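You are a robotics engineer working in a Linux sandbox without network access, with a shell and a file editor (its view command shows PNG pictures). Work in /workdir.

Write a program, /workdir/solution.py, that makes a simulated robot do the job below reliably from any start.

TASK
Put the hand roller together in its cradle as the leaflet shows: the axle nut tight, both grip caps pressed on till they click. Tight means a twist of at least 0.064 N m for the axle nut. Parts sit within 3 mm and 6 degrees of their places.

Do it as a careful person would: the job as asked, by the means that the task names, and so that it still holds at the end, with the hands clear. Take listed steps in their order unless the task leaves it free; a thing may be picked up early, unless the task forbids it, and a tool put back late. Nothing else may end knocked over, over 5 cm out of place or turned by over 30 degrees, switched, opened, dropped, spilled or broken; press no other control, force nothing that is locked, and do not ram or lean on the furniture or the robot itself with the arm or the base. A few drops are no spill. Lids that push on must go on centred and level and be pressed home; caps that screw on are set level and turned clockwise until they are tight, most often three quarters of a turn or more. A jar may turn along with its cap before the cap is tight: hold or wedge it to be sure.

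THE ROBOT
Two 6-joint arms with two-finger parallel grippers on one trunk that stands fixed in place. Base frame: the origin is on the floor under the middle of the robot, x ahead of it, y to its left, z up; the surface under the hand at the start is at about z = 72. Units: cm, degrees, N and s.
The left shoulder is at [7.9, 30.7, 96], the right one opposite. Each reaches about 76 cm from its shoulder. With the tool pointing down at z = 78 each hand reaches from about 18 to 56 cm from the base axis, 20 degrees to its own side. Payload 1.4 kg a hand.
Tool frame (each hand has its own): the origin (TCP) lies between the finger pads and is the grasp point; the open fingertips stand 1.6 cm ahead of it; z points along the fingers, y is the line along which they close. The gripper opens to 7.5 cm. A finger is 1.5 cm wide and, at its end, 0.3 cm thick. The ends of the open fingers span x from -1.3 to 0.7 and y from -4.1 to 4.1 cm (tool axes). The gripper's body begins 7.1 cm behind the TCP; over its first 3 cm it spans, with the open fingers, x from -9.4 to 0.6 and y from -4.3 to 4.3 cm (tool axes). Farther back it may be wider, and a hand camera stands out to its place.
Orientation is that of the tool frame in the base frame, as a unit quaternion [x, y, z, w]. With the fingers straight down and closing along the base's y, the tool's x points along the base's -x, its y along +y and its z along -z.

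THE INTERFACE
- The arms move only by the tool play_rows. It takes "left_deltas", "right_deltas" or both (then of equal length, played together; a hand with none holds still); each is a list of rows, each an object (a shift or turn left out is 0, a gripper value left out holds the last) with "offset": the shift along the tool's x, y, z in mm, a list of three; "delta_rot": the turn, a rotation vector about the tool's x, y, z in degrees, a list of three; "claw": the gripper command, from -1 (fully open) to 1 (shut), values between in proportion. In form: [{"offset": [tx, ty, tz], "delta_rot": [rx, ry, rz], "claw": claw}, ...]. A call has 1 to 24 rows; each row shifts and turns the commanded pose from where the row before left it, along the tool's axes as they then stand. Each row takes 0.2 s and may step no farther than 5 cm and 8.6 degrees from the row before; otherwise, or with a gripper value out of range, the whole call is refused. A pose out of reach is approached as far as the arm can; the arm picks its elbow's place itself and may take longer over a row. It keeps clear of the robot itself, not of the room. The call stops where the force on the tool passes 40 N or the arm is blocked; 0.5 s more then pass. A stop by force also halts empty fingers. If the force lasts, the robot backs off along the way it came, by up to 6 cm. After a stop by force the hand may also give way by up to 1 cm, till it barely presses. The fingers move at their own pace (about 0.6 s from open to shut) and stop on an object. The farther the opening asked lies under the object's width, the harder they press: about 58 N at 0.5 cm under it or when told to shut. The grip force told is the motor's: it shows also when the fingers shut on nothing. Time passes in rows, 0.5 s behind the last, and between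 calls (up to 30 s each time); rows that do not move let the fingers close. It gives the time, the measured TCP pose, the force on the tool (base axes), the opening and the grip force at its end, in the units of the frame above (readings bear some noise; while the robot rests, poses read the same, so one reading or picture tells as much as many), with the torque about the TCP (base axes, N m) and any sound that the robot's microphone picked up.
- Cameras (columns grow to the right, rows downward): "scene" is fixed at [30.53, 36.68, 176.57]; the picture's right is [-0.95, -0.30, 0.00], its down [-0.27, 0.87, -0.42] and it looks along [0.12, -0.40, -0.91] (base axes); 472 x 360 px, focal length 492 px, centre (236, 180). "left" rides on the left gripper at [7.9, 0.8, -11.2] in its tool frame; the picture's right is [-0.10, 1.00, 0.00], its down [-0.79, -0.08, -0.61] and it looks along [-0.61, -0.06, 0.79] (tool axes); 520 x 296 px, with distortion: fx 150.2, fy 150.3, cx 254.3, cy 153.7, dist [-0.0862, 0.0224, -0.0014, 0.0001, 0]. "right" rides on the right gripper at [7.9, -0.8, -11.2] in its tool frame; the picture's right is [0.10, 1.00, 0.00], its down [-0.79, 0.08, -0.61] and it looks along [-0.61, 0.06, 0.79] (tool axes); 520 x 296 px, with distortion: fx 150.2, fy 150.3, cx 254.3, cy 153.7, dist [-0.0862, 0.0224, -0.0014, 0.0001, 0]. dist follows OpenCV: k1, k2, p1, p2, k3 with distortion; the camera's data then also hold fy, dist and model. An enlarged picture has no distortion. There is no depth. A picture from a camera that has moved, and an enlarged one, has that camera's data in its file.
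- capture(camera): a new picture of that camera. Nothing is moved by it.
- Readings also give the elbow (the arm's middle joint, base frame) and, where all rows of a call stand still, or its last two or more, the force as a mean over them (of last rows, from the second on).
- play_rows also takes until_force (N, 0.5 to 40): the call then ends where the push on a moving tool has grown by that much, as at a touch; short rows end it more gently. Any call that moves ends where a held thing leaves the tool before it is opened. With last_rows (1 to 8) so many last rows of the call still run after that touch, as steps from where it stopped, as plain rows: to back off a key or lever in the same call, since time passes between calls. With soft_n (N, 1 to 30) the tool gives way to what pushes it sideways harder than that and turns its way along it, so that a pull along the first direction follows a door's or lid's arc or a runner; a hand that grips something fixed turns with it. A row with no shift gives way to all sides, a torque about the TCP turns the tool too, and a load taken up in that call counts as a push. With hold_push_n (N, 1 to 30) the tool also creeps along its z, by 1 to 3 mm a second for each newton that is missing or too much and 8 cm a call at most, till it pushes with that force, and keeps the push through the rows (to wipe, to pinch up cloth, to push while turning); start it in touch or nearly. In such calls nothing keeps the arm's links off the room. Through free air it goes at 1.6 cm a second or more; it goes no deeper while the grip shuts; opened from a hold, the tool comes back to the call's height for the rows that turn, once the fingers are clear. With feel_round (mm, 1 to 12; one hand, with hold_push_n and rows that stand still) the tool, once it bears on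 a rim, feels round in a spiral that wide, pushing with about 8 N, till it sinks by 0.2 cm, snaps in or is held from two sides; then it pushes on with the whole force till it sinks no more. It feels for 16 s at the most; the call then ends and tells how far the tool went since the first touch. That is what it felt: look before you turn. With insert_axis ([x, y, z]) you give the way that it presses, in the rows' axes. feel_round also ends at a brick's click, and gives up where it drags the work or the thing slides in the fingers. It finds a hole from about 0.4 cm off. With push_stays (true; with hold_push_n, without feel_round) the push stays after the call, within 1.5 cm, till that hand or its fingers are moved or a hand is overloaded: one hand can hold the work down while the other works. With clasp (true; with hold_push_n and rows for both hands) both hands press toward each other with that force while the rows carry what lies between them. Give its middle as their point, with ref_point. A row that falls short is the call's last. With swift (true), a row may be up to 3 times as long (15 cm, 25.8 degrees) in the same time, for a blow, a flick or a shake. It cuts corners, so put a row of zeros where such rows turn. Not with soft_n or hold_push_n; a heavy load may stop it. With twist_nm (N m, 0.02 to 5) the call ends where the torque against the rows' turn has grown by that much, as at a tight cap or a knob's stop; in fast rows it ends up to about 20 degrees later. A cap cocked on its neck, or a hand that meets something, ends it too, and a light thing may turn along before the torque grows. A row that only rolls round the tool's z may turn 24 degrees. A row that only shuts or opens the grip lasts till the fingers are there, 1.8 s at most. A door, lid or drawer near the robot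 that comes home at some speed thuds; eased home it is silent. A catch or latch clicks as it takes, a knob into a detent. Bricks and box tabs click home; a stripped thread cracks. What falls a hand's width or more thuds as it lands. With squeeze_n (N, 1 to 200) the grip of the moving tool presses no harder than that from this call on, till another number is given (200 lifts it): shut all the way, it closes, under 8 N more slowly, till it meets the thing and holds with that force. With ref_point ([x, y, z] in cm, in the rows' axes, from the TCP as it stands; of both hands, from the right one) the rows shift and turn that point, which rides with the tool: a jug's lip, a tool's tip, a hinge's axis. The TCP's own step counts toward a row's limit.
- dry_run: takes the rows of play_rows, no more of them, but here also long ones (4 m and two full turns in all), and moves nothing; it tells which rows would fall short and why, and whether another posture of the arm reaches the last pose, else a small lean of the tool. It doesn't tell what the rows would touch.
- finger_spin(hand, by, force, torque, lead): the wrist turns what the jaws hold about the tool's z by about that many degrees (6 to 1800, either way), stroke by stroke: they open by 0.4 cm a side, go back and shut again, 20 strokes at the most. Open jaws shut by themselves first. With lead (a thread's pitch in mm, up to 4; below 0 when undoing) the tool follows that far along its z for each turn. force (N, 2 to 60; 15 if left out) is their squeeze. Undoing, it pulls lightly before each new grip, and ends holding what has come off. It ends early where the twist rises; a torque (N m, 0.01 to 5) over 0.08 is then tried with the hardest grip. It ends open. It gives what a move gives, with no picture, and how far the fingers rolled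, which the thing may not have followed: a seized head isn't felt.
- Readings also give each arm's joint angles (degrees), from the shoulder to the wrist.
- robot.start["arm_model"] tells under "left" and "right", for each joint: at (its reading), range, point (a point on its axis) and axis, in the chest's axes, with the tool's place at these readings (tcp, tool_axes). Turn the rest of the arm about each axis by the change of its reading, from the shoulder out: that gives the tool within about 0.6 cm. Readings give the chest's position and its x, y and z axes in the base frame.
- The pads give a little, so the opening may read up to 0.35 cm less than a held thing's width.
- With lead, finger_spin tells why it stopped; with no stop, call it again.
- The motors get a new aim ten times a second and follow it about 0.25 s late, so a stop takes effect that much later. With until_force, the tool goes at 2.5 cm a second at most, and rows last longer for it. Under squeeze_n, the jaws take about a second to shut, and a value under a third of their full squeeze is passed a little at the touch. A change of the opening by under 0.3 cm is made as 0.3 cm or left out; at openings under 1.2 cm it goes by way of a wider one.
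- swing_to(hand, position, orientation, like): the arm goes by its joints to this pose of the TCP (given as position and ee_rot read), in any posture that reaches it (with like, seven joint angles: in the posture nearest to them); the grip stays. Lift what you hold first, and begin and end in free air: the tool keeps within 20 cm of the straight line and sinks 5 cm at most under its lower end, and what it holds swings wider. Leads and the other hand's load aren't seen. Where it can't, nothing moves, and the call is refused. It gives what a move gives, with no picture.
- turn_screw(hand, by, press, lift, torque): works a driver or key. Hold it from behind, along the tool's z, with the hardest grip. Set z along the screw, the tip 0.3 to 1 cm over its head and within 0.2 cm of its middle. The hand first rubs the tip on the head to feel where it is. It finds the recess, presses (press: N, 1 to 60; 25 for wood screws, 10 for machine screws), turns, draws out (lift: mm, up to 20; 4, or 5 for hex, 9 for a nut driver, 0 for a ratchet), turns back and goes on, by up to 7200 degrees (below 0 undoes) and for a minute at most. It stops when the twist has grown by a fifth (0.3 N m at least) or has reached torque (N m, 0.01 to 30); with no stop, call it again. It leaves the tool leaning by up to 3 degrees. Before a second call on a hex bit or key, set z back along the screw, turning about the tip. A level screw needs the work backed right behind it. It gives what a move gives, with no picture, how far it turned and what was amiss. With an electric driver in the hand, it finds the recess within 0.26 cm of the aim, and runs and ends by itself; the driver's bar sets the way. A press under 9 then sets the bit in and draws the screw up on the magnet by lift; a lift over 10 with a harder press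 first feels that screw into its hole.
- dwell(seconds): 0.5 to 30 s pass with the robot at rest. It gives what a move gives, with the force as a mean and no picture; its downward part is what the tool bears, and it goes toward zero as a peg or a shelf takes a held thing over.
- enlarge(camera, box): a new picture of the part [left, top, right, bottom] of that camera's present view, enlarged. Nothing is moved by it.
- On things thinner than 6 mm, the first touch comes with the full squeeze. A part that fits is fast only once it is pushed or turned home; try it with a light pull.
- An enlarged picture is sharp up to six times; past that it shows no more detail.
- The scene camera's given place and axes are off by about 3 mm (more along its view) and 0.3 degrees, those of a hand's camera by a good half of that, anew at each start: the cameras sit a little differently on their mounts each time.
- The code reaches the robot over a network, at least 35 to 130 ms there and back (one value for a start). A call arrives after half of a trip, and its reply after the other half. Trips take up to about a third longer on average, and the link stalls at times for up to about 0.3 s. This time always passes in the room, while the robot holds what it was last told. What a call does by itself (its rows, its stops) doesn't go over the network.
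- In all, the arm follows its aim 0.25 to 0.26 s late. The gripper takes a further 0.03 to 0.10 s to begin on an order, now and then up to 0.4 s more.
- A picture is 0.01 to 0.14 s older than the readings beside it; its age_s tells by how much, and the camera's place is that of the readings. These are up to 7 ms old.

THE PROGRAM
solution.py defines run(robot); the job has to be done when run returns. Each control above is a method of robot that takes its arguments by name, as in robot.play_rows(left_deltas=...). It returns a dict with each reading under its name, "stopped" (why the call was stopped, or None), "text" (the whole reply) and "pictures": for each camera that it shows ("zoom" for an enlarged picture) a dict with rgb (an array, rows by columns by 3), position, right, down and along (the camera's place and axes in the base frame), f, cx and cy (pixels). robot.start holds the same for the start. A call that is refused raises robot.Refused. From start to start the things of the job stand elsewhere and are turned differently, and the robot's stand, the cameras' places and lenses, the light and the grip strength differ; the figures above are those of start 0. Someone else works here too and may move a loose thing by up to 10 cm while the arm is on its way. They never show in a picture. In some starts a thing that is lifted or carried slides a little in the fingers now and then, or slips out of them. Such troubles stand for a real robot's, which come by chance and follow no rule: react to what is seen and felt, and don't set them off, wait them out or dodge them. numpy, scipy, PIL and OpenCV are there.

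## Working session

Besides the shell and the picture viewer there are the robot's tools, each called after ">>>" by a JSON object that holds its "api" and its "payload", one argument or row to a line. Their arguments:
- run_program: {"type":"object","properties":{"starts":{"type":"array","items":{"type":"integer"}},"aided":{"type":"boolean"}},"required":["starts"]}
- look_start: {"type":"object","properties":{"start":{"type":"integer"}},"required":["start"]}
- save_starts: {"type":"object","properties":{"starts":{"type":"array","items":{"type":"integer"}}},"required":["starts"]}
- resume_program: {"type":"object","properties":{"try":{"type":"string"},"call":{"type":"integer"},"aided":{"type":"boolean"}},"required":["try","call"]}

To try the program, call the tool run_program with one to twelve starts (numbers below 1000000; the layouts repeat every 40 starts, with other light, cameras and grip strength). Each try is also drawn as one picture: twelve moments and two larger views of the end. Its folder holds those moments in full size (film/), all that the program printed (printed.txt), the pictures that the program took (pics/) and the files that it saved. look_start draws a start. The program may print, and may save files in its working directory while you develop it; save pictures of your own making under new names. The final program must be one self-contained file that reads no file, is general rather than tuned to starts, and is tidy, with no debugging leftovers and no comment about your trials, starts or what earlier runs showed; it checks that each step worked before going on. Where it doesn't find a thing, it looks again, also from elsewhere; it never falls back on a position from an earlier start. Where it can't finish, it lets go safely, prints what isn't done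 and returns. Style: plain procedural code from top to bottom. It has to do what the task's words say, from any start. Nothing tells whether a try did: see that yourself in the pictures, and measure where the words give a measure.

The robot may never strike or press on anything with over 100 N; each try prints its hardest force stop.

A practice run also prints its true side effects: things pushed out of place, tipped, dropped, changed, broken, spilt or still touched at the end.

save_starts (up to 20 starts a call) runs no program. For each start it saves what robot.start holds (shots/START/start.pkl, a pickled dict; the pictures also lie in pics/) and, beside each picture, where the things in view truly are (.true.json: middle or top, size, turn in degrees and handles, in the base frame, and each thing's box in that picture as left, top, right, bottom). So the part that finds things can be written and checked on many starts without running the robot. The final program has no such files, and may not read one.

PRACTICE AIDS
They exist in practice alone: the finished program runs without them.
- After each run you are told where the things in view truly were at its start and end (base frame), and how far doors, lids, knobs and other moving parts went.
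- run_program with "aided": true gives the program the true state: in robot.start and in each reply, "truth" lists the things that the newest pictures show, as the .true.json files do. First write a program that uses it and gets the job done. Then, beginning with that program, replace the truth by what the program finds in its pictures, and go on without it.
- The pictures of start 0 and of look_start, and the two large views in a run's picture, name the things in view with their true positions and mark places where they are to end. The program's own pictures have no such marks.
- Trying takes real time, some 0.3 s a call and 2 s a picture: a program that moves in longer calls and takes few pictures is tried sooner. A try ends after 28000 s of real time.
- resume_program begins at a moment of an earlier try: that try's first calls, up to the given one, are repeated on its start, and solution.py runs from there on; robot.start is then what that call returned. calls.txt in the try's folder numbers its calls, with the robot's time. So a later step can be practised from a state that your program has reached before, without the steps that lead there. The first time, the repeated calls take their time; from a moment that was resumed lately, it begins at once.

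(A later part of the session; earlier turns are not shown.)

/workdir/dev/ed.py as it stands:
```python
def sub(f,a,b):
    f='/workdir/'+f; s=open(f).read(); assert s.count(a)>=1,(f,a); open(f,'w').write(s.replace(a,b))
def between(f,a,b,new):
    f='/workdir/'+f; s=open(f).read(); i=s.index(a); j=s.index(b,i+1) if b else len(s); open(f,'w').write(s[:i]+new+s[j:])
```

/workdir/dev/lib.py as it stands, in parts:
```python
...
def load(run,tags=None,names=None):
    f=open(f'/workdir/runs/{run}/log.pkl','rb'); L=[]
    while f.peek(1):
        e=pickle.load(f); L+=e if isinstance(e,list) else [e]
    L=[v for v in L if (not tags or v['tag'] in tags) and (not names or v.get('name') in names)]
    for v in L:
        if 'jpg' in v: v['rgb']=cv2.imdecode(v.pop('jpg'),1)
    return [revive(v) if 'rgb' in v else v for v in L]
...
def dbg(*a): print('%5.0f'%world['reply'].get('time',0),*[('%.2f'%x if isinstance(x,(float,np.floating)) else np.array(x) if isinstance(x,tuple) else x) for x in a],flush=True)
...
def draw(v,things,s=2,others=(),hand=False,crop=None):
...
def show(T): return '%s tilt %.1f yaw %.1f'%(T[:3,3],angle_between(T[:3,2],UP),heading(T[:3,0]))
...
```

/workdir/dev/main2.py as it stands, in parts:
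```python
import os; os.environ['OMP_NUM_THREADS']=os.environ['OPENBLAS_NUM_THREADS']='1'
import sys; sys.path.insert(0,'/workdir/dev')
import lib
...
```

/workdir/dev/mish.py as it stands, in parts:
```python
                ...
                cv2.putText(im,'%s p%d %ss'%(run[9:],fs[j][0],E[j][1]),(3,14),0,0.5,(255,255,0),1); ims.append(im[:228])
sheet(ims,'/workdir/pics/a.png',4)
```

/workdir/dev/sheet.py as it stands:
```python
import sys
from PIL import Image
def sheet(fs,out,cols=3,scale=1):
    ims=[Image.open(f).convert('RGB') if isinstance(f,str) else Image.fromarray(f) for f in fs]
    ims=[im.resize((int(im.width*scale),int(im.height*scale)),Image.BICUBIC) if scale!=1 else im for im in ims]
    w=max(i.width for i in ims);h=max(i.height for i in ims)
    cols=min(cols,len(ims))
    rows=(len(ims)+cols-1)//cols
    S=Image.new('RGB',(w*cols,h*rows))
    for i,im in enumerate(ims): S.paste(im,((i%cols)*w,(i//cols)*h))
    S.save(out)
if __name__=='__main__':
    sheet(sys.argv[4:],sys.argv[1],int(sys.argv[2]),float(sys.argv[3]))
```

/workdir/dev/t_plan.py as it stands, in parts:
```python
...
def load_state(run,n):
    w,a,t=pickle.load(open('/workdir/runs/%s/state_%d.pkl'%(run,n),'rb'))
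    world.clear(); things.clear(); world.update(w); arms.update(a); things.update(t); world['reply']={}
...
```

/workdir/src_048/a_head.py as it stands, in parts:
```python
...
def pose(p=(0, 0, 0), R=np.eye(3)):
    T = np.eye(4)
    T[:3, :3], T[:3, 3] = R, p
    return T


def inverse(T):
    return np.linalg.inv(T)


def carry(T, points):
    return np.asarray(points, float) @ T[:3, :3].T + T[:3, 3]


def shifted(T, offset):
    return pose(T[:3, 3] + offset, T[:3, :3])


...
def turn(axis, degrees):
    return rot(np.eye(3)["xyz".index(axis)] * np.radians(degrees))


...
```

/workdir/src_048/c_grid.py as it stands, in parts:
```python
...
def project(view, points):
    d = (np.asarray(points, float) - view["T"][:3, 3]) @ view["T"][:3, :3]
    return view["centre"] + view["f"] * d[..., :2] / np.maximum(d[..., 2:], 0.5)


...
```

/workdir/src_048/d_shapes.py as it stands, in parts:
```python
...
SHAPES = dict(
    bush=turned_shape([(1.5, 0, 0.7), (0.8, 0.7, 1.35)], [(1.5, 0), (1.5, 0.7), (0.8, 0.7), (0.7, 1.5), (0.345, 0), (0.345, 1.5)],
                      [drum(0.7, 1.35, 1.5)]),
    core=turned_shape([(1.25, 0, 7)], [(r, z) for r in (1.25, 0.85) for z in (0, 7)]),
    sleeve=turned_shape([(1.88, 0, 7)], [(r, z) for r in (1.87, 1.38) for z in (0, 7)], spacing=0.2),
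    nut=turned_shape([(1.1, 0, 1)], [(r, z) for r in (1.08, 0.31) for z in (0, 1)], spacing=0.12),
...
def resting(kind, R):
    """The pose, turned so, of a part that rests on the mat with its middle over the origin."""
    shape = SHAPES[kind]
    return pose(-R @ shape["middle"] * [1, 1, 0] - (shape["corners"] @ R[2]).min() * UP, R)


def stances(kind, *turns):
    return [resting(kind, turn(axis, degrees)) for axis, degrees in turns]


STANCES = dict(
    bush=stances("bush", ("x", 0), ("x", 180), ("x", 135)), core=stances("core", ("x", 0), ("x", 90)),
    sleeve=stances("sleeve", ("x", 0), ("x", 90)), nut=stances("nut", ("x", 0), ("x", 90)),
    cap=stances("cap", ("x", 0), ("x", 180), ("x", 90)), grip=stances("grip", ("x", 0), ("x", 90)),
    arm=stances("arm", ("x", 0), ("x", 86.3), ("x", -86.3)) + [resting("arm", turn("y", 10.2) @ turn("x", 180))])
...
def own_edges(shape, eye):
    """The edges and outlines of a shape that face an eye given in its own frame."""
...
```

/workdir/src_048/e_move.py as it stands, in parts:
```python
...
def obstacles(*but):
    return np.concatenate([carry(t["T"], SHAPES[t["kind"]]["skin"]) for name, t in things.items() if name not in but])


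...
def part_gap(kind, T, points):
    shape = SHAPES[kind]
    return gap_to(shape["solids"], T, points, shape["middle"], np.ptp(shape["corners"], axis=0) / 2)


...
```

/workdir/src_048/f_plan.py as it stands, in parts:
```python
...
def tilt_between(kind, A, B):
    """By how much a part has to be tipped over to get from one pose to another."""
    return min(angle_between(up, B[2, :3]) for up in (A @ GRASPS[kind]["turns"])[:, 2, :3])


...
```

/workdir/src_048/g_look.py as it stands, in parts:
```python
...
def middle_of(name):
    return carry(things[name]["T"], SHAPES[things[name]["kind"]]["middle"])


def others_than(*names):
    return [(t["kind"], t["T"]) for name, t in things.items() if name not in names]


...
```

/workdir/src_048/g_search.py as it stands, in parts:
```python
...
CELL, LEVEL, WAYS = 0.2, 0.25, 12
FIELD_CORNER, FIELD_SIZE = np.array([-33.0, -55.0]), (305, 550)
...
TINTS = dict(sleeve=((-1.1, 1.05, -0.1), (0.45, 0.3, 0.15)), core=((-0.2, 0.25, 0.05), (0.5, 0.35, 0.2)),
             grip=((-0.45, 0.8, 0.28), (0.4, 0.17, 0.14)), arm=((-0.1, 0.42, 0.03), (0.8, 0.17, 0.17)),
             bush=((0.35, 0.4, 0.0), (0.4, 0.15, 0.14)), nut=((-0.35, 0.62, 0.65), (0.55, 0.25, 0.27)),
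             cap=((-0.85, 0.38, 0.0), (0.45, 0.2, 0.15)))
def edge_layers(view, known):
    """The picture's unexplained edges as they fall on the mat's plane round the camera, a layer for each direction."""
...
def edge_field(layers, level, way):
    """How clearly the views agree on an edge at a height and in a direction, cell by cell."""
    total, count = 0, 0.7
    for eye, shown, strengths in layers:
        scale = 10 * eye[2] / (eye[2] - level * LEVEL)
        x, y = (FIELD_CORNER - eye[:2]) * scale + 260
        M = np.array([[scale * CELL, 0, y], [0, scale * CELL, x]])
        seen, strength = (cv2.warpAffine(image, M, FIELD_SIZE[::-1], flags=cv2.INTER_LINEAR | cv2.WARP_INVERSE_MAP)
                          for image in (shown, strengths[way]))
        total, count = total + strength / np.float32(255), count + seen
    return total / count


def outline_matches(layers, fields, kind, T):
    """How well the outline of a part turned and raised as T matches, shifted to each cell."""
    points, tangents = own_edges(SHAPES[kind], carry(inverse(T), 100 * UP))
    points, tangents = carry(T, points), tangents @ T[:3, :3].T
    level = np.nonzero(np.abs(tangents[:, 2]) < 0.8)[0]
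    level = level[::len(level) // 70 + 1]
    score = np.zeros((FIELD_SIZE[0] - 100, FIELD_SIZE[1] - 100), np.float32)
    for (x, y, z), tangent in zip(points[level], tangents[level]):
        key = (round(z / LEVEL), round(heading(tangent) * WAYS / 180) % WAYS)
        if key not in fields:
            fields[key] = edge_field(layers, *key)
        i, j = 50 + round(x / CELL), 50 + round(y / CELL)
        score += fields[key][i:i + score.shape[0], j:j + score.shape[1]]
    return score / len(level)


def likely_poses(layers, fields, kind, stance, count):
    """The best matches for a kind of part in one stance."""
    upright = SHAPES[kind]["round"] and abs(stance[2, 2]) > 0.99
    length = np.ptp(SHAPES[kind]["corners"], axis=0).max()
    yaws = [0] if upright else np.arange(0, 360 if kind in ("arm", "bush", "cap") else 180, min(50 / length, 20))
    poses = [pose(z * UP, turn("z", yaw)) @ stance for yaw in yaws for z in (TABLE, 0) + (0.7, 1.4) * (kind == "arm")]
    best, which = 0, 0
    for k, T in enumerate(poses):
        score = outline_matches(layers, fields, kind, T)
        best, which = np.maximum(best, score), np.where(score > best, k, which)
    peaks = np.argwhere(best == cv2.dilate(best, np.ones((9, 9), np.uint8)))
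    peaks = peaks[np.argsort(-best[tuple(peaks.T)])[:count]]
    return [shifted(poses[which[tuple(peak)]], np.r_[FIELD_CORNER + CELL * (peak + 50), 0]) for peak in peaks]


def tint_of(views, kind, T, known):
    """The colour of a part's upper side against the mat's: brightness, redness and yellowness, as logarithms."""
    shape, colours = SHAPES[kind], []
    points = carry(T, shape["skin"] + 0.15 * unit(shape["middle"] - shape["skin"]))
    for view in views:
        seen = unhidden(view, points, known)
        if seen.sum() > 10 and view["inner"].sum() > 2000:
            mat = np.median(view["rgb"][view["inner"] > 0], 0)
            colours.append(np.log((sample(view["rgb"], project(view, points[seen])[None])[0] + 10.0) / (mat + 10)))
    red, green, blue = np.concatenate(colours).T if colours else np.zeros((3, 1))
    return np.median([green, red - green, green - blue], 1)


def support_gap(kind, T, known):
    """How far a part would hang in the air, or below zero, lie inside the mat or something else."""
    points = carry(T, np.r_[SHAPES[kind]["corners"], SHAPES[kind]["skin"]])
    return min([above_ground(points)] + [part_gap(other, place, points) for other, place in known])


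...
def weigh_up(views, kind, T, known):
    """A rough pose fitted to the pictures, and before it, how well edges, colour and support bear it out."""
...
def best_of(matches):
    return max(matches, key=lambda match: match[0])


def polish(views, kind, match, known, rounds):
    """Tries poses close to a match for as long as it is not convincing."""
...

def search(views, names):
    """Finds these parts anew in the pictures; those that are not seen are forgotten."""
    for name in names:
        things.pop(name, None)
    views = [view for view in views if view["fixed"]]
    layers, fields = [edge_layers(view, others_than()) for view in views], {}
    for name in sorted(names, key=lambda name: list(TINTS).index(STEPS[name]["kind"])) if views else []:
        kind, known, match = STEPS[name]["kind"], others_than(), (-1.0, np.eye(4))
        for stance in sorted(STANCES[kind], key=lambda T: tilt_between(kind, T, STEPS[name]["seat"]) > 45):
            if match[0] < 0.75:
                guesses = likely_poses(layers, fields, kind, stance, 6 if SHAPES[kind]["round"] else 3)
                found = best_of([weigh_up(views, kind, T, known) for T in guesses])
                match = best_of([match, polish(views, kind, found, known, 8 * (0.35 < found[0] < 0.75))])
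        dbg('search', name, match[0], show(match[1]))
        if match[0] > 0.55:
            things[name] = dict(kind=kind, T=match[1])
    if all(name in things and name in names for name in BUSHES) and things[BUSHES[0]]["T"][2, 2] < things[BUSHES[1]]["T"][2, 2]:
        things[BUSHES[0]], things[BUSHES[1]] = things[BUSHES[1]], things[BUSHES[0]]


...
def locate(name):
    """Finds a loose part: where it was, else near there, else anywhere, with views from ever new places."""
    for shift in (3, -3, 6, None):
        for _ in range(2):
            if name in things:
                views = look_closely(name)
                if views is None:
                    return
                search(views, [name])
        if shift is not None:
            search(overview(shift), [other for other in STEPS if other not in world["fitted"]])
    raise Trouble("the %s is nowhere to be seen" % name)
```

```bash
cd /workdir; cat > /tmp/s.py <<'E'
import glob,re
for f in sorted(glob.glob('/workdir/runs/04[3-8]_start*/printed.txt')):
    L=open(f).read().split('\n'); cur=None; out=[]; w=None; ws=[]
    for i,l in enumerate(L):
        m=re.search(r'CHECKPOINT (.*) \d+',l)
        if m: cur=m[1]
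        if cur!='sleeve': continue
        if ' shut ' in l: out.append('\n      S'+l.split()[2]+'/'+l.split()[3])
        if 'lined up' in l: ws.append(None)
        if ' low ' in l:
            h=float(l.split()[2])
            if 7.2<h<7.7: w=l.split()[-1]
        if 'caught at' in l: out.append('%s:%s'%(w,l.split('[')[3].split(']')[0].split()[2]))
        if 'seated sleeve' in l and w: out.append('OK'+w); w=None
    if out: print(f.split('/')[3],' '.join(out))
E
python3 /tmp/s.py | cut -c1-200; sed -n 150,204p runs/048_start67/printed.txt | grep -v AHEAD | cut -c1-130
```

```text
045_start12 
      S3.60/0.90 
      S3.57/2.80 OK3.77
045_start15 
      S3.56/4.10 3.76:6.95 3.76:6.96 OK3.76
045_start16 
      S3.54/2.00 3.69:6.89 OK3.67
045_start18 
      S3.54/2.80 OK3.71
045_start19 
      S3.64/1.10 OK3.68
045_start43 
      S3.55/2.00 3.65:7.04 3.65:7.01 OK3.65
045_start9 
      S3.53/2.00 3.71:6.98 3.71:6.97 3.67:6.92 3.67:6.96 3.67:6.9 3.67:6.97 3.67:6.87 OK3.67
048_start21 
      S3.55/1.80 
      S3.50/3.10 3.67:7.09 3.65:7.15 3.65:7.05 OK3.65
048_start23 
      S3.57/4.10 
      S3.50/3.50 3.65:7.01 3.65:7.35 3.65:6.98 3.65:7. 3.65:7.24 3.65:7.22 3.65:7.18 3.65:7.27 3.65:7.15 3.65:7.28 3.65:7.28 3.65:7.32 3.65:7.29 3.65:7.16 
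      S3.53/2.70 
      S3.50/2.40 3.65:7.01 3.65:7.02 3.65:6.96 OK3.65
048_start25 
      S3.65/2.00 OK3.73
048_start48 
      S3.55/3.20 3.76:6.98 3.76:7. 3.76:7.04 3.76:6.97 OK3.76
048_start49 
      S3.58/3.50 OK3.78
048_start61 
      S3.55/1.80 3.70:6.85 OK3.66
048_start63 
      S3.63/1.40 3.73:7. 3.73:6.94 3.73:6.96 OK3.73
048_start65 
      S3.64/2.20 3.77:6.98 3.77:6.92 OK3.77
048_start67 
      S3.54/2.40 3.69:7.17 3.69:6.77 3.66:7.13 3.66:7.13 3.66:7.09 3.66:7.15 3.66:7.14 3.66:7.15 3.66:7.16 3.66:7.14 3.66:6.79 3.69:6.26 3.66:6.88 3.66:7.05 
      S3.54/3.60 3.78:7.1 3.78:7.1 3.78:6.89 3.78:7.1 3.78:7.1 3.78:7.07 3.78:7.09 3.78:7.03 3.78:7.08 3.75:7.16 3.75:7.12 3.78:7.11 3.75:6.97 OK3.75
048_start69 
      S3.54/1.90 3.67:7.12 3.67:6.96 3.67:6.99 3.67:6.9 3.67:7.05 3.67:7.02 3.67:6.97 3.67:6.88 3.67:6.97 3.67:7.37 3.67:7.16 3.67:7.15 3.67:6.54 3.67:7.23 
      S3.54/2.80 3.67:6.92 3.67:6.93 OK3.67
  426 lined up [0.04 0.08]
  427    low 7.32 lag -0.36 [ 0.72 -0.15] [-0.9  0.5 -0.5] 3.66
  428    low 7.28 lag -0.20 [ 0.67 -0.45] [10.6 -2.8  2.4] 3.66
  429    low 7.22 lag -0.06 [-0.35 -0.75] [-1.7  1.1  0.2] 3.66
  430    low 7.23 lag 0.15 [-0.17 -1.02] [ 0.8 -0.1  2.7] 3.66
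  430    low 7.20 lag 0.32 [ 0.   -1.05] [-1.6  0.   3.5] 3.66
  431    low 7.18 lag 0.51 [ 0.56 -0.26] [1.1 0.6 5. ] 3.66
  432    low 7.15 lag 0.68 [ 0.74 -0.77] [ 1.2 -0.9  5.5] 3.69
  433    low 7.13 lag 0.86 [ 0.57 -1.14] [1.3 0.  4.6] 3.69
  433 hold 88 0.69 [-0.46 -0.09 -0.34] [-0.03 -0.93  0.02] 3.69
  433 caught at [-0.09 -0.16] [-0.06 -0.08] [ 0.06 -0.11  7.13] [ 0.02 -0.1   7.17]
  436 lined up [0.04 0.03]
  436    low 7.19 lag -0.38 [ 0.4 -0.1] [-4.3  1.6  1.5] 3.69
  437    low 7.20 lag -0.17 [ 0.36 -0.06] [ 0.9 -1.   3.3] 3.69
  438    low 7.17 lag 0.00 [ 0.07 -1.31] [ 0.3 -0.8  3.9] 3.69
  439    low 7.16 lag 0.19 [ 0.05 -0.64] [0.7 0.1 4.3] 3.69
  440    low 7.17 lag 0.41 [ 0.42 -0.89] [ 2.4 -1.   5. ] 3.69
  440    low 7.09 lag 0.53 [ 0.9  -0.52] [ 1.9 -0.9  7. ] 3.69
  440 hold 88 0.63 [-0.24 -0.02 -0.34] [-0.13  0.04  0.01] 3.69
  440 caught at [ 0.03 -0.06] [-0.01 -0.05] [ 0.09 -0.05  7.09] [ 0.08 -0.08  7.13]
  468 lined up [0.07 0.09]
  469    low 7.37 lag -0.32 [ 1.3  -0.46] [ 4.8 -2.   1.1] 3.66
  470    low 7.19 lag 0.00 [ 0.42 -0.1 ] [-4.8  1.  -1.2] 3.66
  471    low 7.16 lag 0.17 [ 0.45 -0.31] [ 0.8 -0.6  1. ] 3.66
  472    low 7.15 lag 0.36 [ 0.66 -0.23] [ 3.2 -0.8  2.4] 3.66
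  472    low 7.14 lag 0.55 [ 0.44 -0.87] [-3.   0.7  0.2] 3.66
  473    low 7.15 lag 0.76 [ 0.73 -0.55] [ 1.7 -1.2  2.8] 3.66
  473 hold 88 0.63 [ 0.96 -0.09 -0.68] [ 0.57  2.61 -0.02] 3.66
  473 caught at [0.11 0.13] [0.07 0.14] [ 0.07 -0.06  7.15] [ 0.14 -0.17  7.22]
  477    low 7.61 lag -0.39 [3.17 0.85] [-0.9  0.1 -0.7] 3.66
  478    low 7.58 lag -0.27 [2.45 0.46] [ 9.8 -2.6  0. ] 3.66
  478    low 7.39 lag 0.00 [ 1.6  -0.47] [-1.1 -0.1  0.7] 3.66
  480 lined up [0.04 0.04]
  481    low 7.21 lag -0.35 [-0.14  0.32] [-1.9  0.9 -0.2] 3.66
  482    low 7.24 lag -0.12 [ 0.59 -0.29] [-3.1  1.3 -0.6] 3.66
  483    low 7.23 lag 0.07 [ 0.3 -0.4] [ 1.2 -0.2  2.9] 3.66
  484    low 7.20 lag 0.24 [ 0.3 -0.4] [1.5 0.  3.2] 3.66
  484    low 7.16 lag 0.40 [-0.41 -0.49] [-0.5  1.   3.5] 3.66
  485    low 7.14 lag 0.58 [-0.41 -0.59] [ 1.5 -0.5  5.8] 3.66
  486    low 7.14 lag 0.78 [-0.28 -0.92] [1.5 0.8 5.8] 3.66
  486 hold 88 0.69 [ 0.2   0.06 -0.41] [ 0.12 -0.11 -0.01] 3.66
  486 caught at [-0.09 -0.01] [-0.08 -0.04] [-0.03 -0.09  7.14] [-0.11 -0.15  7.18]
  512 lined up [0.06 0.04]
  513    low 7.25 lag -0.31 [0.01 0.86] [ 8.4 -2.9  0.8] 3.66
  514    low 7.22 lag -0.14 [-0.3  0.5] [ 0.2 -0.3  1.7] 3.66
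  514    low 7.21 lag 0.04 [-0.36  0.24] [ 3.  -0.3  4.5] 3.66
  515    low 7.19 lag 0.22 [-0.09  0.52] [0.  0.2 2.9] 3.66
  516    low 7.18 lag 0.42 [-0.07  0.03] [-2.8  0.5  2.3] 3.66
  517    low 7.17 lag 0.61 [-0.12  0.12] [-0.6  0.8  3.2] 3.66
  518    low 7.15 lag 0.79 [-0.02  0.12] [-0.2 -0.1  3.8] 3.66
  518 hold 88 0.68 [ 0.21 -0.07 -0.32] [ 0.07  0.49 -0.01] 3.66
  518 caught at [-0.01  0.28] [-0.01  0.2 ] [-0.    0.01  7.15] [-0.01  0.15  7.19]
  521    low 7.21 lag 0.00 [0.68 3.09] [-3.4  1.   0. ] 3.66
  524 lined up [0.06 0.  ]
  525    low 7.28 lag -0.32 [-0.44 -0.47] [ 2.8 -0.1  1.5] 3.66
```

```bash
cd /workdir/dev; grep -E "seated (core|lower|sleeve)|PLAN sleeve|PLAN core|frame " ../runs/048_start67/printed.txt | head -12 | cut -c1-150; cat > /tmp/v.py <<'E'
import sys; sys.path.insert(0,'/workdir/dev')
from lib import *
ims=[]
for run,t0,t1,st in (('048_start67',400,560,2),('048_start69',380,500,2),('048_start23',400,700,4)):
    L=[v for v in load(run,['hold'],['sleeve']) if t0<v['time']<t1][::st][:4]
    for v in L:
        th=v['things']
        im=draw(v,[('sleeve',v['fit']),('core',th['core']['T'])],s=1); cv2.putText(im,'%s %.0f'%(run,v['time']),(3,12),0,0.45,(255,255,0)); ims.append(im)
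sheet(ims,'/workdir/pics/a.png',4)
E
python3 /tmp/v.py
```

```text
  111 frame 0.83 [ 5.5   5.96 -0.01] tilt 0.2 yaw -90.1
  192 frame 0.84 [ 5.5   5.96 -0.01] tilt 0.2 yaw -89.9
  192 seated lower bush [0.86 0.86 0.86 0.56 0.53 0.46 0.45 0.31 0.3  0.11] [-0.01  0.01  0.  ]
  202 PLAN core True left -0.14 [ 0.  0. -1.] [ 0. -0. -1.] [5.49 5.99 8.09]
  283 frame 0.82 [ 5.48  5.94 -0.03] tilt 0.3 yaw -89.8
  283 seated core [0.88 0.88 0.88 0.43 0.42 0.32 0.34 0.35 0.35 0.  ] [0.09 0.02 0.01]
  291 PLAN sleeve True left -0.44 [ 0. -0. -1.] [ 0.   -0.01 -1.  ] [5.56 6.01 8.07]
  673 frame 0.83 [ 5.53  5.9  -0.05] tilt 0.4 yaw -90.0
  686 PLAN sleeve True left -0.42 [-0. -0. -1.] [ 0.   -0.01 -1.  ] [5.58 5.96 1.05]
 1052 frame 0.85 [ 5.54  5.92 -0.03] tilt 0.4 yaw -90.0
 1052 seated sleeve [0.79 0.78 0.41 0.34 0.28 0.26 0.26 0.22 0.22 0.  ] [-0.18  0.11 -0.01]
 1142 frame 0.85 [ 5.53  5.92 -0.06] tilt 0.4 yaw -90.0
```

View /workdir/pics/a.png

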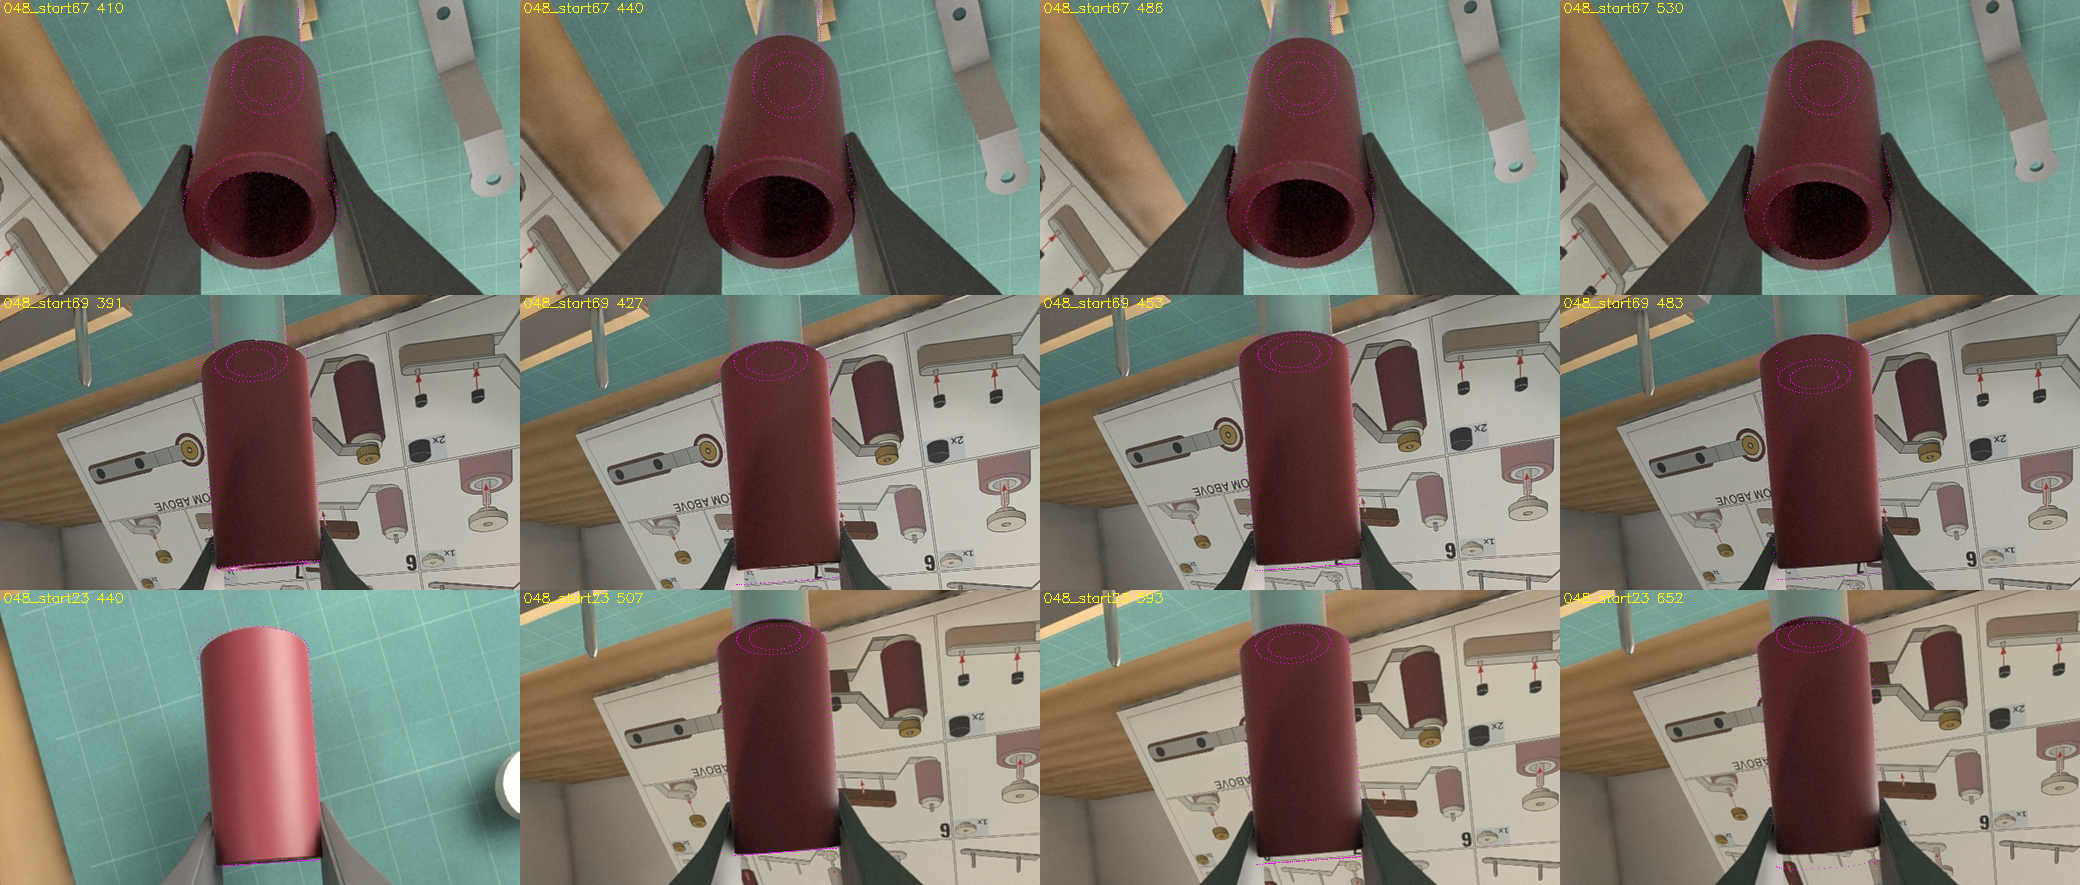

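```bash
cd /workdir; cat > /tmp/e4.py <<'E'
import sys; sys.path.insert(0,'/workdir/dev')
from ed import *
f='src/g_search.py'
sub(f,'''        total, count = total + strength / np.float32(255), count + seen
    return total / count''','''        total, count = total + np.float32(strength), count + seen
    return np.uint8(total / count)''')
between(f,'def outline_matches','def tint_of','''def outline_matches(layers, fields, kind, T):
    """How well the outline of a part turned and raised as T matches, shifted to each cell."""
    points, tangents = own_edges(SHAPES[kind], carry(inverse(T), 100 * UP))
    points, tangents = carry(T, points), tangents @ T[:3, :3].T
    level = np.nonzero(np.abs(tangents[:, 2]) < 0.8)[0]
    level = level[::len(level) // 70 + 1]
    ways = np.arctan2(tangents[level, 1], tangents[level, 0]) * WAYS / np.pi
    score = np.zeros((FIELD_SIZE[0] - 100, FIELD_SIZE[1] - 100), np.uint16)
    for i, j, z, way in np.rint(np.c_[points[level] / [CELL, CELL, LEVEL] + [50, 50, 0], ways]).astype(int).tolist():
        key = (z, way % WAYS)
        if key not in fields:
            fields[key] = edge_field(layers, *key)
        score += fields[key][i:i + score.shape[0], j:j + score.shape[1]]
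    return score / np.float32(len(level))


def ways_to_lie(kind, perched):
    """Groups of tilts and heights: a part's stances on the ground, else leaning on something or lying on top of it."""
    if not perched:
        heights = (TABLE, 0) + (0.7, 1.4) * (kind == "arm")
        return [[shifted(stance, z * UP) for z in heights] for stance in STANCES[kind]]
    groups, axis = [], "x" if SHAPES[kind]["round"] else "y"
    for stance in STANCES[kind]:
        tilted = {pitch: resting(kind, turn(axis, pitch) @ stance[:3, :3]) for pitch in range(-50, 51, 10)}
        groups += [list(tilted.values())]
        groups += [[shifted(tilted[pitch], z * UP) for z in np.arange(0.7, 6, 0.7)] for pitch in (-10, 0, 10)]
    return groups


def likely_poses(layers, fields, kind, stances, count):
    """The best matches for a kind of part in these stances."""
    upright = SHAPES[kind]["round"] and all(abs(stance[2, 2]) > 0.99 for stance in stances)
    length = np.ptp(SHAPES[kind]["corners"], axis=0).max()
    yaws = [0] if upright else np.arange(0, 360 if kind in ("arm", "bush", "cap") else 180, min(50 / length, 20))
    poses = [pose(R=turn("z", yaw)) @ stance for yaw in yaws for stance in stances]
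    best, which = np.float32(0), np.int16(0)
    for k, T in enumerate(poses):
        score = outline_matches(layers, fields, kind, T)
        best, which = np.maximum(best, score), np.where(score > best, np.int16(k), which)
    peaks = np.argwhere(best == cv2.dilate(best, np.ones((9, 9), np.uint8)))
    peaks = peaks[np.argsort(-best[tuple(peaks.T)])[:count]]
    return [shifted(poses[which[tuple(peak)]], np.r_[FIELD_CORNER + CELL * (peak + 50), 0]) for peak in peaks]


''')
between(f,'def search(','        dbg(\'search\'','''def search(views, names, wanted=None):
    """Finds these parts anew in the pictures, the wanted one also off the ground; those that are not seen are forgotten."""
    for name in names:
        things.pop(name, None)
    views = [view for view in views if view["fixed"]]
    layers, fields = [edge_layers(view, others_than()) for view in views], {}
    for name in sorted(names, key=lambda name: list(TINTS).index(STEPS[name]["kind"])) if views else []:
        kind, known, match = STEPS[name]["kind"], others_than(), (-1.0, np.eye(4))
        groups = sorted(ways_to_lie(kind, False), key=lambda group: tilt_between(kind, group[0], STEPS[name]["seat"]) > 45)
        for group in groups + (ways_to_lie(kind, True) if name == wanted else []):
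            if match[0] < 0.75:
                guesses = likely_poses(layers, fields, kind, group, 6 if SHAPES[kind]["round"] else 3)
                found = best_of([weigh_up(views, kind, T, known) for T in guesses])
                match = best_of([match, polish(views, kind, found, known, 8 * (0.35 < found[0] < 0.75))])
''')
sub(f,'''if other not in world["fitted"]])''','''if other not in world["fitted"]], name)''')
E
python3 /tmp/e4.py; cat dev/ed.py; grep -n "def search" -A18 src/g_search.py | head -30; cat dev/off.py | head -40; cat dev/t_plan.py | head -20; grep -n "def fit_shape" -B42 -A45 src/d_shapes.py
```

```text
def sub(f,a,b):
    f='/workdir/'+f; s=open(f).read(); assert s.count(a)>=1,(f,a); open(f,'w').write(s.replace(a,b))
def between(f,a,b,new):
    f='/workdir/'+f; s=open(f).read(); i=s.index(a); j=s.index(b,i+1) if b else len(s); open(f,'w').write(s[:i]+new+s[j:])
150:def search(views, names, wanted=None):
151-    """Finds these parts anew in the pictures, the wanted one also off the ground; those that are not seen are forgotten."""
152-    for name in names:
153-        things.pop(name, None)
154-    views = [view for view in views if view["fixed"]]
155-    layers, fields = [edge_layers(view, others_than()) for view in views], {}
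156-    for name in sorted(names, key=lambda name: list(TINTS).index(STEPS[name]["kind"])) if views else []:
157-        kind, known, match = STEPS[name]["kind"], others_than(), (-1.0, np.eye(4))
158-        groups = sorted(ways_to_lie(kind, False), key=lambda group: tilt_between(kind, group[0], STEPS[name]["seat"]) > 45)
159-        for group in groups + (ways_to_lie(kind, True) if name == wanted else []):
160-            if match[0] < 0.75:
161-                guesses = likely_poses(layers, fields, kind, group, 6 if SHAPES[kind]["round"] else 3)
162-                found = best_of([weigh_up(views, kind, T, known) for T in guesses])
163-                match = best_of([match, polish(views, kind, found, known, 8 * (0.35 < found[0] < 0.75))])
164-        dbg('search', name, match[0], show(match[1]))
165-        if match[0] > 0.55:
166-            things[name] = dict(kind=kind, T=match[1])
167-    if all(name in things and name in names for name in BUSHES) and things[BUSHES[0]]["T"][2, 2] < things[BUSHES[1]]["T"][2, 2]:
168-        things[BUSHES[0]], things[BUSHES[1]] = things[BUSHES[1]], things[BUSHES[0]]
import json
from lib import *
from PIL import Image
def getpic(run,n,o,hand):
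    j=json.load(open(f'/workdir/runs/{run}/pics/{n:03d}_zoom.json')); j['rgb']=np.array(Image.open(f'/workdir/runs/{run}/pics/{n:03d}_zoom.png').convert('RGB'))
    world['origin']=np.array([*o,72.6]); s=1 if hand=='left' else -1
    u,_,vt=np.linalg.svd(np.c_[[-.1*s,1,0],[-.79,-.08*s,-.61],[-.61,-.06*s,.79]]); M=pose([7.9,.8*s,-11.2],u@vt)
    T=camera_pose(j); v=make_view(j,T); v.update(tool=T@inverse(M),width=3.76,hand=hand,M=M,T0=T); return v
def fix(v):
    r=grid_search(v,8.8); f=grid_fit(v,r,spread_of(1,2)); v['T']=f[0]; v['tool']=f[0]@inverse(v['M']); return v
def like(v,ref):
    v['T']=ref['T']@inverse(ref['T0'])@v['T0']; v['tool']=v['T']@inverse(v['M']); return v
from lib import *
import pickle
def short(T): return 'z%s y%s p%s'%(T[:3,2],T[:3,1],T[:3,3])
def load_state(run,n):
    w,a,t=pickle.load(open('/workdir/runs/%s/state_%d.pkl'%(run,n),'rb'))
    world.clear(); things.clear(); world.update(w); arms.update(a); things.update(t); world['reply']={}
def chain_plan(n,hops=5):
    st=STEPS[n]
    for hop in range(hops):
        t=time.time()
        try: p,last=plan_way(n,shifted(seat_of(n),st['stop']*UP),st['gates'][0][0]+1.6-st['stop'])
        except Trouble as e: print(' ',n,'NONE %.1fs'%(time.time()-t)); return False
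        print(' ',n,'%.1fs'%(time.time()-t),p['hand'],'%.1f'%p['worth'],p['key'][2],show(p['end']),'' if last else 'RELAY',flush=True)
        if last: return True
        things[n]['T']=come_to_rest(things[n]['kind'],p['end'])
if __name__=='__main__':
    run,n,clean=sys.argv[1],int(sys.argv[2]),int(sys.argv[3])
    load_state(run,n)
    print({k:show(t['T']) for k,t in things.items()})
    if clean:
181-# ---------------------------------------------------------------- fitting shapes to pictures
182-
183-def light_of(view):
184-    """The picture in units of light, in which a blurred edge stays in its place."""
185-    if "light" not in view:
186-        view["light"] = cv2.GaussianBlur((view["rgb"].astype(np.float32) / 255) ** 2.2, (0, 0), 0.7)
187-    return view["light"]
188-
189-
190-def shown_edges(view, shape, T, others):
191-    """Edge points in the shape's frame that the view shows, with their normals in the picture."""
192-    points, tangents = own_edges(shape, carry(inverse(T), view["T"][:3, 3]))
193-    seen = unhidden(view, carry(T, points), others) if "width" in view else in_picture(view, carry(T, points))
194-    points, tangents = points[seen], tangents[seen]
195-    along = np.einsum("nij,nj->ni", pixel_motion(view, carry(T, points)), tangents @ T[:3, :3].T)
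196-    return points, unit(along[:, ::-1] * [-1, 1])
197-
198-
199-def edge_profiles(view, pixels, normals, reach):
200-    """The step in light and the contrast across each point, every half pixel."""
201-    offsets = np.arange(-np.ceil(reach) - 1.5, np.ceil(reach) + 1.6, 0.5)
202-    across = pixels[:, None] + offsets[:, None] * normals[:, None]
203-    sideways = normals[:, None, ::-1] * [-1, 1]
204-    light = sum(sample(light_of(view), across + s * sideways) for s in (-1.5, 0, 1.5)) / 3
205-    return offsets[2:-2], *[np.linalg.norm(c[:, 4:] - c[:, :-4], axis=2) for c in (light, np.log(light ** 0.45 + 0.1))]
206-
207-
208-def edge_marks(view, shape, T, others, reach):
209-    points, normals = shown_edges(view, shape, T, others)
210-    if len(points) < 5:
211-        return None
212-    pixels = project(view, carry(T, points))
213-    offsets, step, contrast = edge_profiles(view, pixels, normals, reach)
214-    a, b, c, contrast = step[:, :-2], step[:, 1:-1], step[:, 2:], contrast[:, 1:-1]
215-    liking = np.where((b >= a) & (b > c), np.sqrt(np.minimum(contrast, 0.6)) * np.exp(-(offsets[1:-1] / reach) ** 2), 0)
216-    n, k = np.arange(len(points)), liking.argmax(1)
217-    a, b, c = a[n, k], b[n, k], c[n, k]
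218-    shift = offsets[1:-1][k] + 0.25 * (a - c) / np.minimum(a - 2 * b + c, -1e-9)
219-    weight = np.clip((contrast[n, k] - 0.06) / 0.2, 0, 1) * (liking[n, k] > 0)
220-    return points, normals, pixels + normals * np.clip(shift, -50, 50)[:, None], weight
221-
222-
223:def fit_shape(views, shape, T, spread, others=(), reach=0.2, expected=None):
224-    """Pose that lays a shape's edges on the pictures, the share of edges found, and the covariance.
225-
226-    spread is the covariance of a twist about the shape's middle, round the expected pose."""
227-    expected = T if expected is None else expected
228-    prior, share, H = np.linalg.inv(spread), 0.0, np.zeros((6, 6))
229-    for stage in (1.0, 0.55, 0.3, 0.0):
230-        sets = []
231-        for view in views:
232-            pixels_per_cm = view["f"] / max(depth_of(view, carry(T, shape["middle"])), 5)
233-            window = max(stage * reach * pixels_per_cm, 1.8)
234-            marks = edge_marks(view, shape, T, others, window)
235-            sets += [] if marks is None else [(view, window, *marks)]
236-        if not sets:
237-            break
238-        for k in range(3):
239-            pivot, H, b, hits = carry(T, shape["middle"]), np.zeros((6, 6)), np.zeros(6), []
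240-            for view, window, points, normals, found, weight in sets:
241-                placed = carry(T, points)
242-                miss = np.sum((found - project(view, placed)) * normals, 1)
243-                g = np.einsum("ni,nij->nj", normals, pixel_motion(view, placed))
244-                A = np.c_[g, np.cross(placed - pivot, g)]
245-                w = weight / (1 + (miss / max(window / (1.5 + k), 1.0)) ** 2) ** 2 / 0.5 ** 2 * min(1, 30 / len(points))
246-                H, b = H + A.T @ (A * w[:, None]), b + A.T @ (w * miss)
247-                hits.append((weight > 0.15) & (np.abs(miss) < 1.2))
248-            T = twisted(T, np.linalg.solve(H + prior, b - prior @ twist_between(expected, T, pivot)), pivot)
249-            share = np.concatenate(hits).mean()
250-    return T, share, np.linalg.inv(H + prior)
251-
252-
253-def spread_of(shift, degrees, axes=np.eye(3)):
254-    """Covariance of a twist with these deviations along and about the given axes."""
255-    R = np.kron(np.eye(2), axes)
256-    return R @ np.diag(np.r_[np.ones(3) * shift, np.ones(3) * np.radians(degrees)] ** 2) @ R.T
257-
258-
259-def calibrate_mount(hand):
260-    """Finds where the camera truly sits on the hand from the outline of the half-open fingers."""
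261-    view = snap(hand, 3.2, carry(tool(hand), [0, 0, 0.5]))
262-    y = view.pop("width") / 2 + 0.04
263-    lines = [[(-2.55, y, -0.24), (-0.6, y, 1.46), (0.45, y, 1.46)], [(0.6, y, 1.46), (0.6, y + 0.17, 1.46)],
264-             [(0.6, y + 0.17, 1.41), (0.6, y + 0.66, -1.04)]]
265-    tips = dict(solids=[], posts=(), middle=np.zeros(3),
266-                edges=along_lines([np.array(line) * [1, side, 1] for line in lines for side in (1, -1)], 0.12))
267-    T, share, _ = fit_shape([view], tips, view["tool"], spread_of(0.15, 0.001), reach=0.3)
268-    if share > 0.6:
```

```bash
cd /workdir/dev; cat > t_perch.py <<'E'
import os; os.environ['OMP_NUM_THREADS']=os.environ['OPENBLAS_NUM_THREADS']='1'
from lib import *
import lib,resource
from t_plan import load_state
run,state,t0,t1=sys.argv[1],int(sys.argv[2]),float(sys.argv[3]),float(sys.argv[4])
load_state(run,state); V=[v for v in load(run,['survey']) if t0<v['time']<t1]; print(len(V))
base={k:dict(t) for k,t in V[-1]['things'].items()}
_w=lib.weigh_up
for name in sys.argv[5].split(','):
    things.clear(); things.update({k:dict(t) for k,t in base.items()}); things.pop('arm',None)
    if name in things and name in world['fitted']: things['x'+name]=things.pop(name)
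    t=time.time(); search(V,[name],name); print('   %.0fs'%(time.time()-t),resource.getrusage(0).ru_maxrss//1000,flush=True)
    if name in things:
        T=things[name]['T']; pickle.dump(things,open('/tmp/perch_%s.pkl'%name,'wb'))
        S=sorted(V,key=lambda v:np.linalg.norm(project(v,middle_of(name)[None])[0]-[260,148]))[:3]
        sheet([draw(v,[(things[name]['kind'],T)],s=1) for v in S],'/workdir/pics/a_%s.png'%name.replace(' ','_'),3)
E
(python3 t_perch.py 048_start23 1106 1312 1365 arm > /tmp/o1 2>&1 &  python3 t_perch.py 048_start23 1106 1312 1365 "core,grip,sleeve,upper bush" > /tmp/o2 2>&1; wait); cat /tmp/o1 /tmp/o2
```

```text
12
    0 search arm 0.48 [-21.28 -38.74   0.82] tilt 75.2 yaw 0.2
   57s 571
12
    0 search core 0.51 [-15.79 -31.41   1.11] tilt 75.3 yaw -3.9
   16s 570
    0 search grip 0.42 [  2.07 -39.36  -0.14] tilt 7.6 yaw -0.2
   14s 570
    0 search sleeve -0.05 [-22.62 -24.81  -0.15] tilt 3.2 yaw 0.6
   17s 570
    0 search upper bush 0.51 [  1.83 -39.31   1.39] tilt 104.5 yaw -178.4
   18s 570
```

```bash
cd /workdir/dev; cat > /tmp/t.py <<'E'
import sys; sys.path.insert(0,'/workdir/dev')
from lib import *
from t_plan import load_state
load_state('048_start23',1106); V=[v for v in load('048_start23',['survey']) if 1312<v['time']<1365]
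things.clear(); things.update(V[-1]['things']); things.pop('arm',None); print(list(things))
known=others_than(); kind='arm'
R=turn('z',50)@turn('x',180); T=pose(np.array([5.3,-4,4.2])-R@SHAPES[kind]['middle'],R)
w,T=polish(V,kind,weigh_up(V,kind,T,known),known,20); print(w,show(T),T[:3,:3],carry(T,SHAPES[kind]['corners'])[:,2].min(),support_gap(kind,T,known))
layers,fields=[edge_layers(v,known) for v in V],{}
m=carry(T,SHAPES[kind]['middle'])*[1,1,0]; s=outline_matches(layers,fields,kind,shifted(T,-m)); ij=np.rint((m[:2]-FIELD_CORNER)/CELL-50).astype(int)
print('true',s[ij[0]-1:ij[0]+2,ij[1]-1:ij[1]+2].max(),'max',s.max())
P=obstacles()
for g in ways_to_lie(kind,True)[12:]:
    G=likely_poses(layers,fields,kind,g,40)
    for k,X in enumerate(G):
        mm=carry(X,SHAPES[kind]['middle'])*[1,1,0]; ij=np.rint((mm[:2]-FIELD_CORNER)/CELL-50).astype(int)
        gap=part_gap(kind,X,P)
        if k<1 or abs(gap)<0.8: print(k,round(outline_matches(layers,fields,kind,shifted(X,-mm))[tuple(ij)]),carry(X,SHAPES[kind]['middle']),show(X),round(gap,2),round(weigh_up(V,kind,X,known)[0],2))
    print()
E
python3 /tmp/t.py
```

```text
['frame', 'fixtures', 'core', 'lower bush', 'grip', 'upper bush', 'nut', 'near cap', 'far cap', 'sleeve']
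0.8857453754080522 [ 0.22 -9.91  5.93] tilt 179.9 yaw 49.8 [[ 0.65  0.76  0.  ]
 [ 0.76 -0.65 -0.  ]
 [ 0.    0.   -1.  ]] 2.527707262519726 -0.0005623574262791919
true 68.55556 max 68.55556
0 62 [-0.8  38.    1.68] [ 6.89 37.86  3.41] tilt 179.8 yaw 179.0 3.0 -0.16
9 53 [8.6  0.   4.58] [13.91  5.74  3.57] tilt 160.2 yaw -132.7 0.72 0.3

0 50 [-5.4  37.8   2.38] [ 2.29 37.66  4.11] tilt 179.8 yaw 179.0 3.0 -0.29
8 44 [ 5.4  -4.2   3.78] [  0.57 -10.19   5.51] tilt 179.8 yaw 51.1 -0.08 0.89

0 52 [-8.   38.    2.22] [-15.28  38.     5.26] tilt 169.8 yaw 0.0 3.0 -0.27
8 45 [ 6.2  -2.6   5.72] [11.14  2.75  8.76] tilt 169.8 yaw -132.7 0.66 0.22
14 43 [ 5.4  -4.2   2.92] [ 0.56 -9.63  5.96] tilt 169.8 yaw 48.3 -0.12 -0.09

0 55 [-4.2  38.    2.42] [-10.84  38.     6.68] tilt 159.8 yaw 0.0 3.0 -0.16
12 44 [ 5.8  -3.2   5.92] [ 1.38 -8.16 10.18] tilt 159.8 yaw 48.3 0.54 0.24
18 40 [ 8.4  -0.2   4.52] [ 3.98 -5.16  8.78] tilt 159.8 yaw 48.3 -0.11 -0.12
```

```bash
cd /workdir; cat > /tmp/e5.py <<'E'
import sys; sys.path.insert(0,'/workdir/dev')
from ed import *
f='src/g_search.py'
between(f,'def ways_to_lie','def likely_poses','''def grounded(kind, stance):
    return [shifted(stance, z * UP) for z in (TABLE, 0) + (0.7, 1.4) * (kind == "arm")]


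def perches(kind):
    """Groups of tilts and heights at which a part may lean on something, or lie on top of it."""
    groups, axis = [], "x" if SHAPES[kind]["round"] else "y"
    for stance in STANCES[kind]:
        tilted = {pitch: resting(kind, turn(axis, pitch) @ stance[:3, :3]) for pitch in range(-48, 49, 4)}
        groups += [list(tilted.values())]
        groups += [[shifted(tilted[pitch], z * UP) for z in np.arange(0.5, 6.1, 0.5)] for pitch in (0, -8, 8)]
    return groups


''')
between(f,'def search(','        dbg(\'search\'','''def better_match(views, kind, match, guesses):
    known = others_than()
    found = best_of([(-1.0, np.eye(4))] + [weigh_up(views, kind, T, known) for T in guesses])
    return best_of([match, polish(views, kind, found, known, 8 * (0.35 < found[0] < 0.75))])


def search(views, names, wanted=None):
    """Finds these parts anew in the pictures, the wanted one also off the ground; those that are not seen are forgotten."""
    for name in names:
        things.pop(name, None)
    views = [view for view in views if view["fixed"]]
    layers, fields = [edge_layers(view, others_than()) for view in views], {}
    for name in sorted(names, key=lambda name: list(TINTS).index(STEPS[name]["kind"])) if views else []:
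        kind, match, supports = STEPS[name]["kind"], (-1.0, np.eye(4)), obstacles()
        for stance in sorted(STANCES[kind], key=lambda T: tilt_between(kind, T, STEPS[name]["seat"]) > 45):
            if match[0] < 0.75:
                guesses = likely_poses(layers, fields, kind, grounded(kind, stance), 6 if SHAPES[kind]["round"] else 3)
                match = better_match(views, kind, match, guesses)
        for group in perches(kind) if name == wanted and match[0] < 0.65 else []:
            if match[0] < 0.75:
                guesses = [T for T in likely_poses(layers, fields, kind, group, 60) if abs(part_gap(kind, T, supports)) < 0.6]
                match = better_match(views, kind, match, guesses[:4])
''')
E
python3 /tmp/e5.py; cd dev; (python3 t_perch.py 048_start23 1106 1312 1365 arm > /tmp/o1 2>&1 &  python3 t_perch.py 048_start23 1106 1312 1365 "core,grip,sleeve,upper bush" > /tmp/o2 2>&1; wait); cat /tmp/o1 /tmp/o2
```

```text
12
    0 search arm 0.89 [ 0.22 -9.91  5.93] tilt 179.8 yaw 49.8
   70s 570
12
    0 search core 0.39 [ 6.62 -0.91  6.73] tilt 88.7 yaw 49.0
   16s 571
    0 search grip 0.41 [  2.08 -39.36  -0.14] tilt 7.6 yaw -0.1
   15s 571
    0 search sleeve -0.05 [-22.62 -24.81  -0.15] tilt 3.2 yaw 0.6
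   15s 571
    0 search upper bush 0.21 [8.18 0.45 5.47] tilt 13.1 yaw 0.4
   13s 571
```

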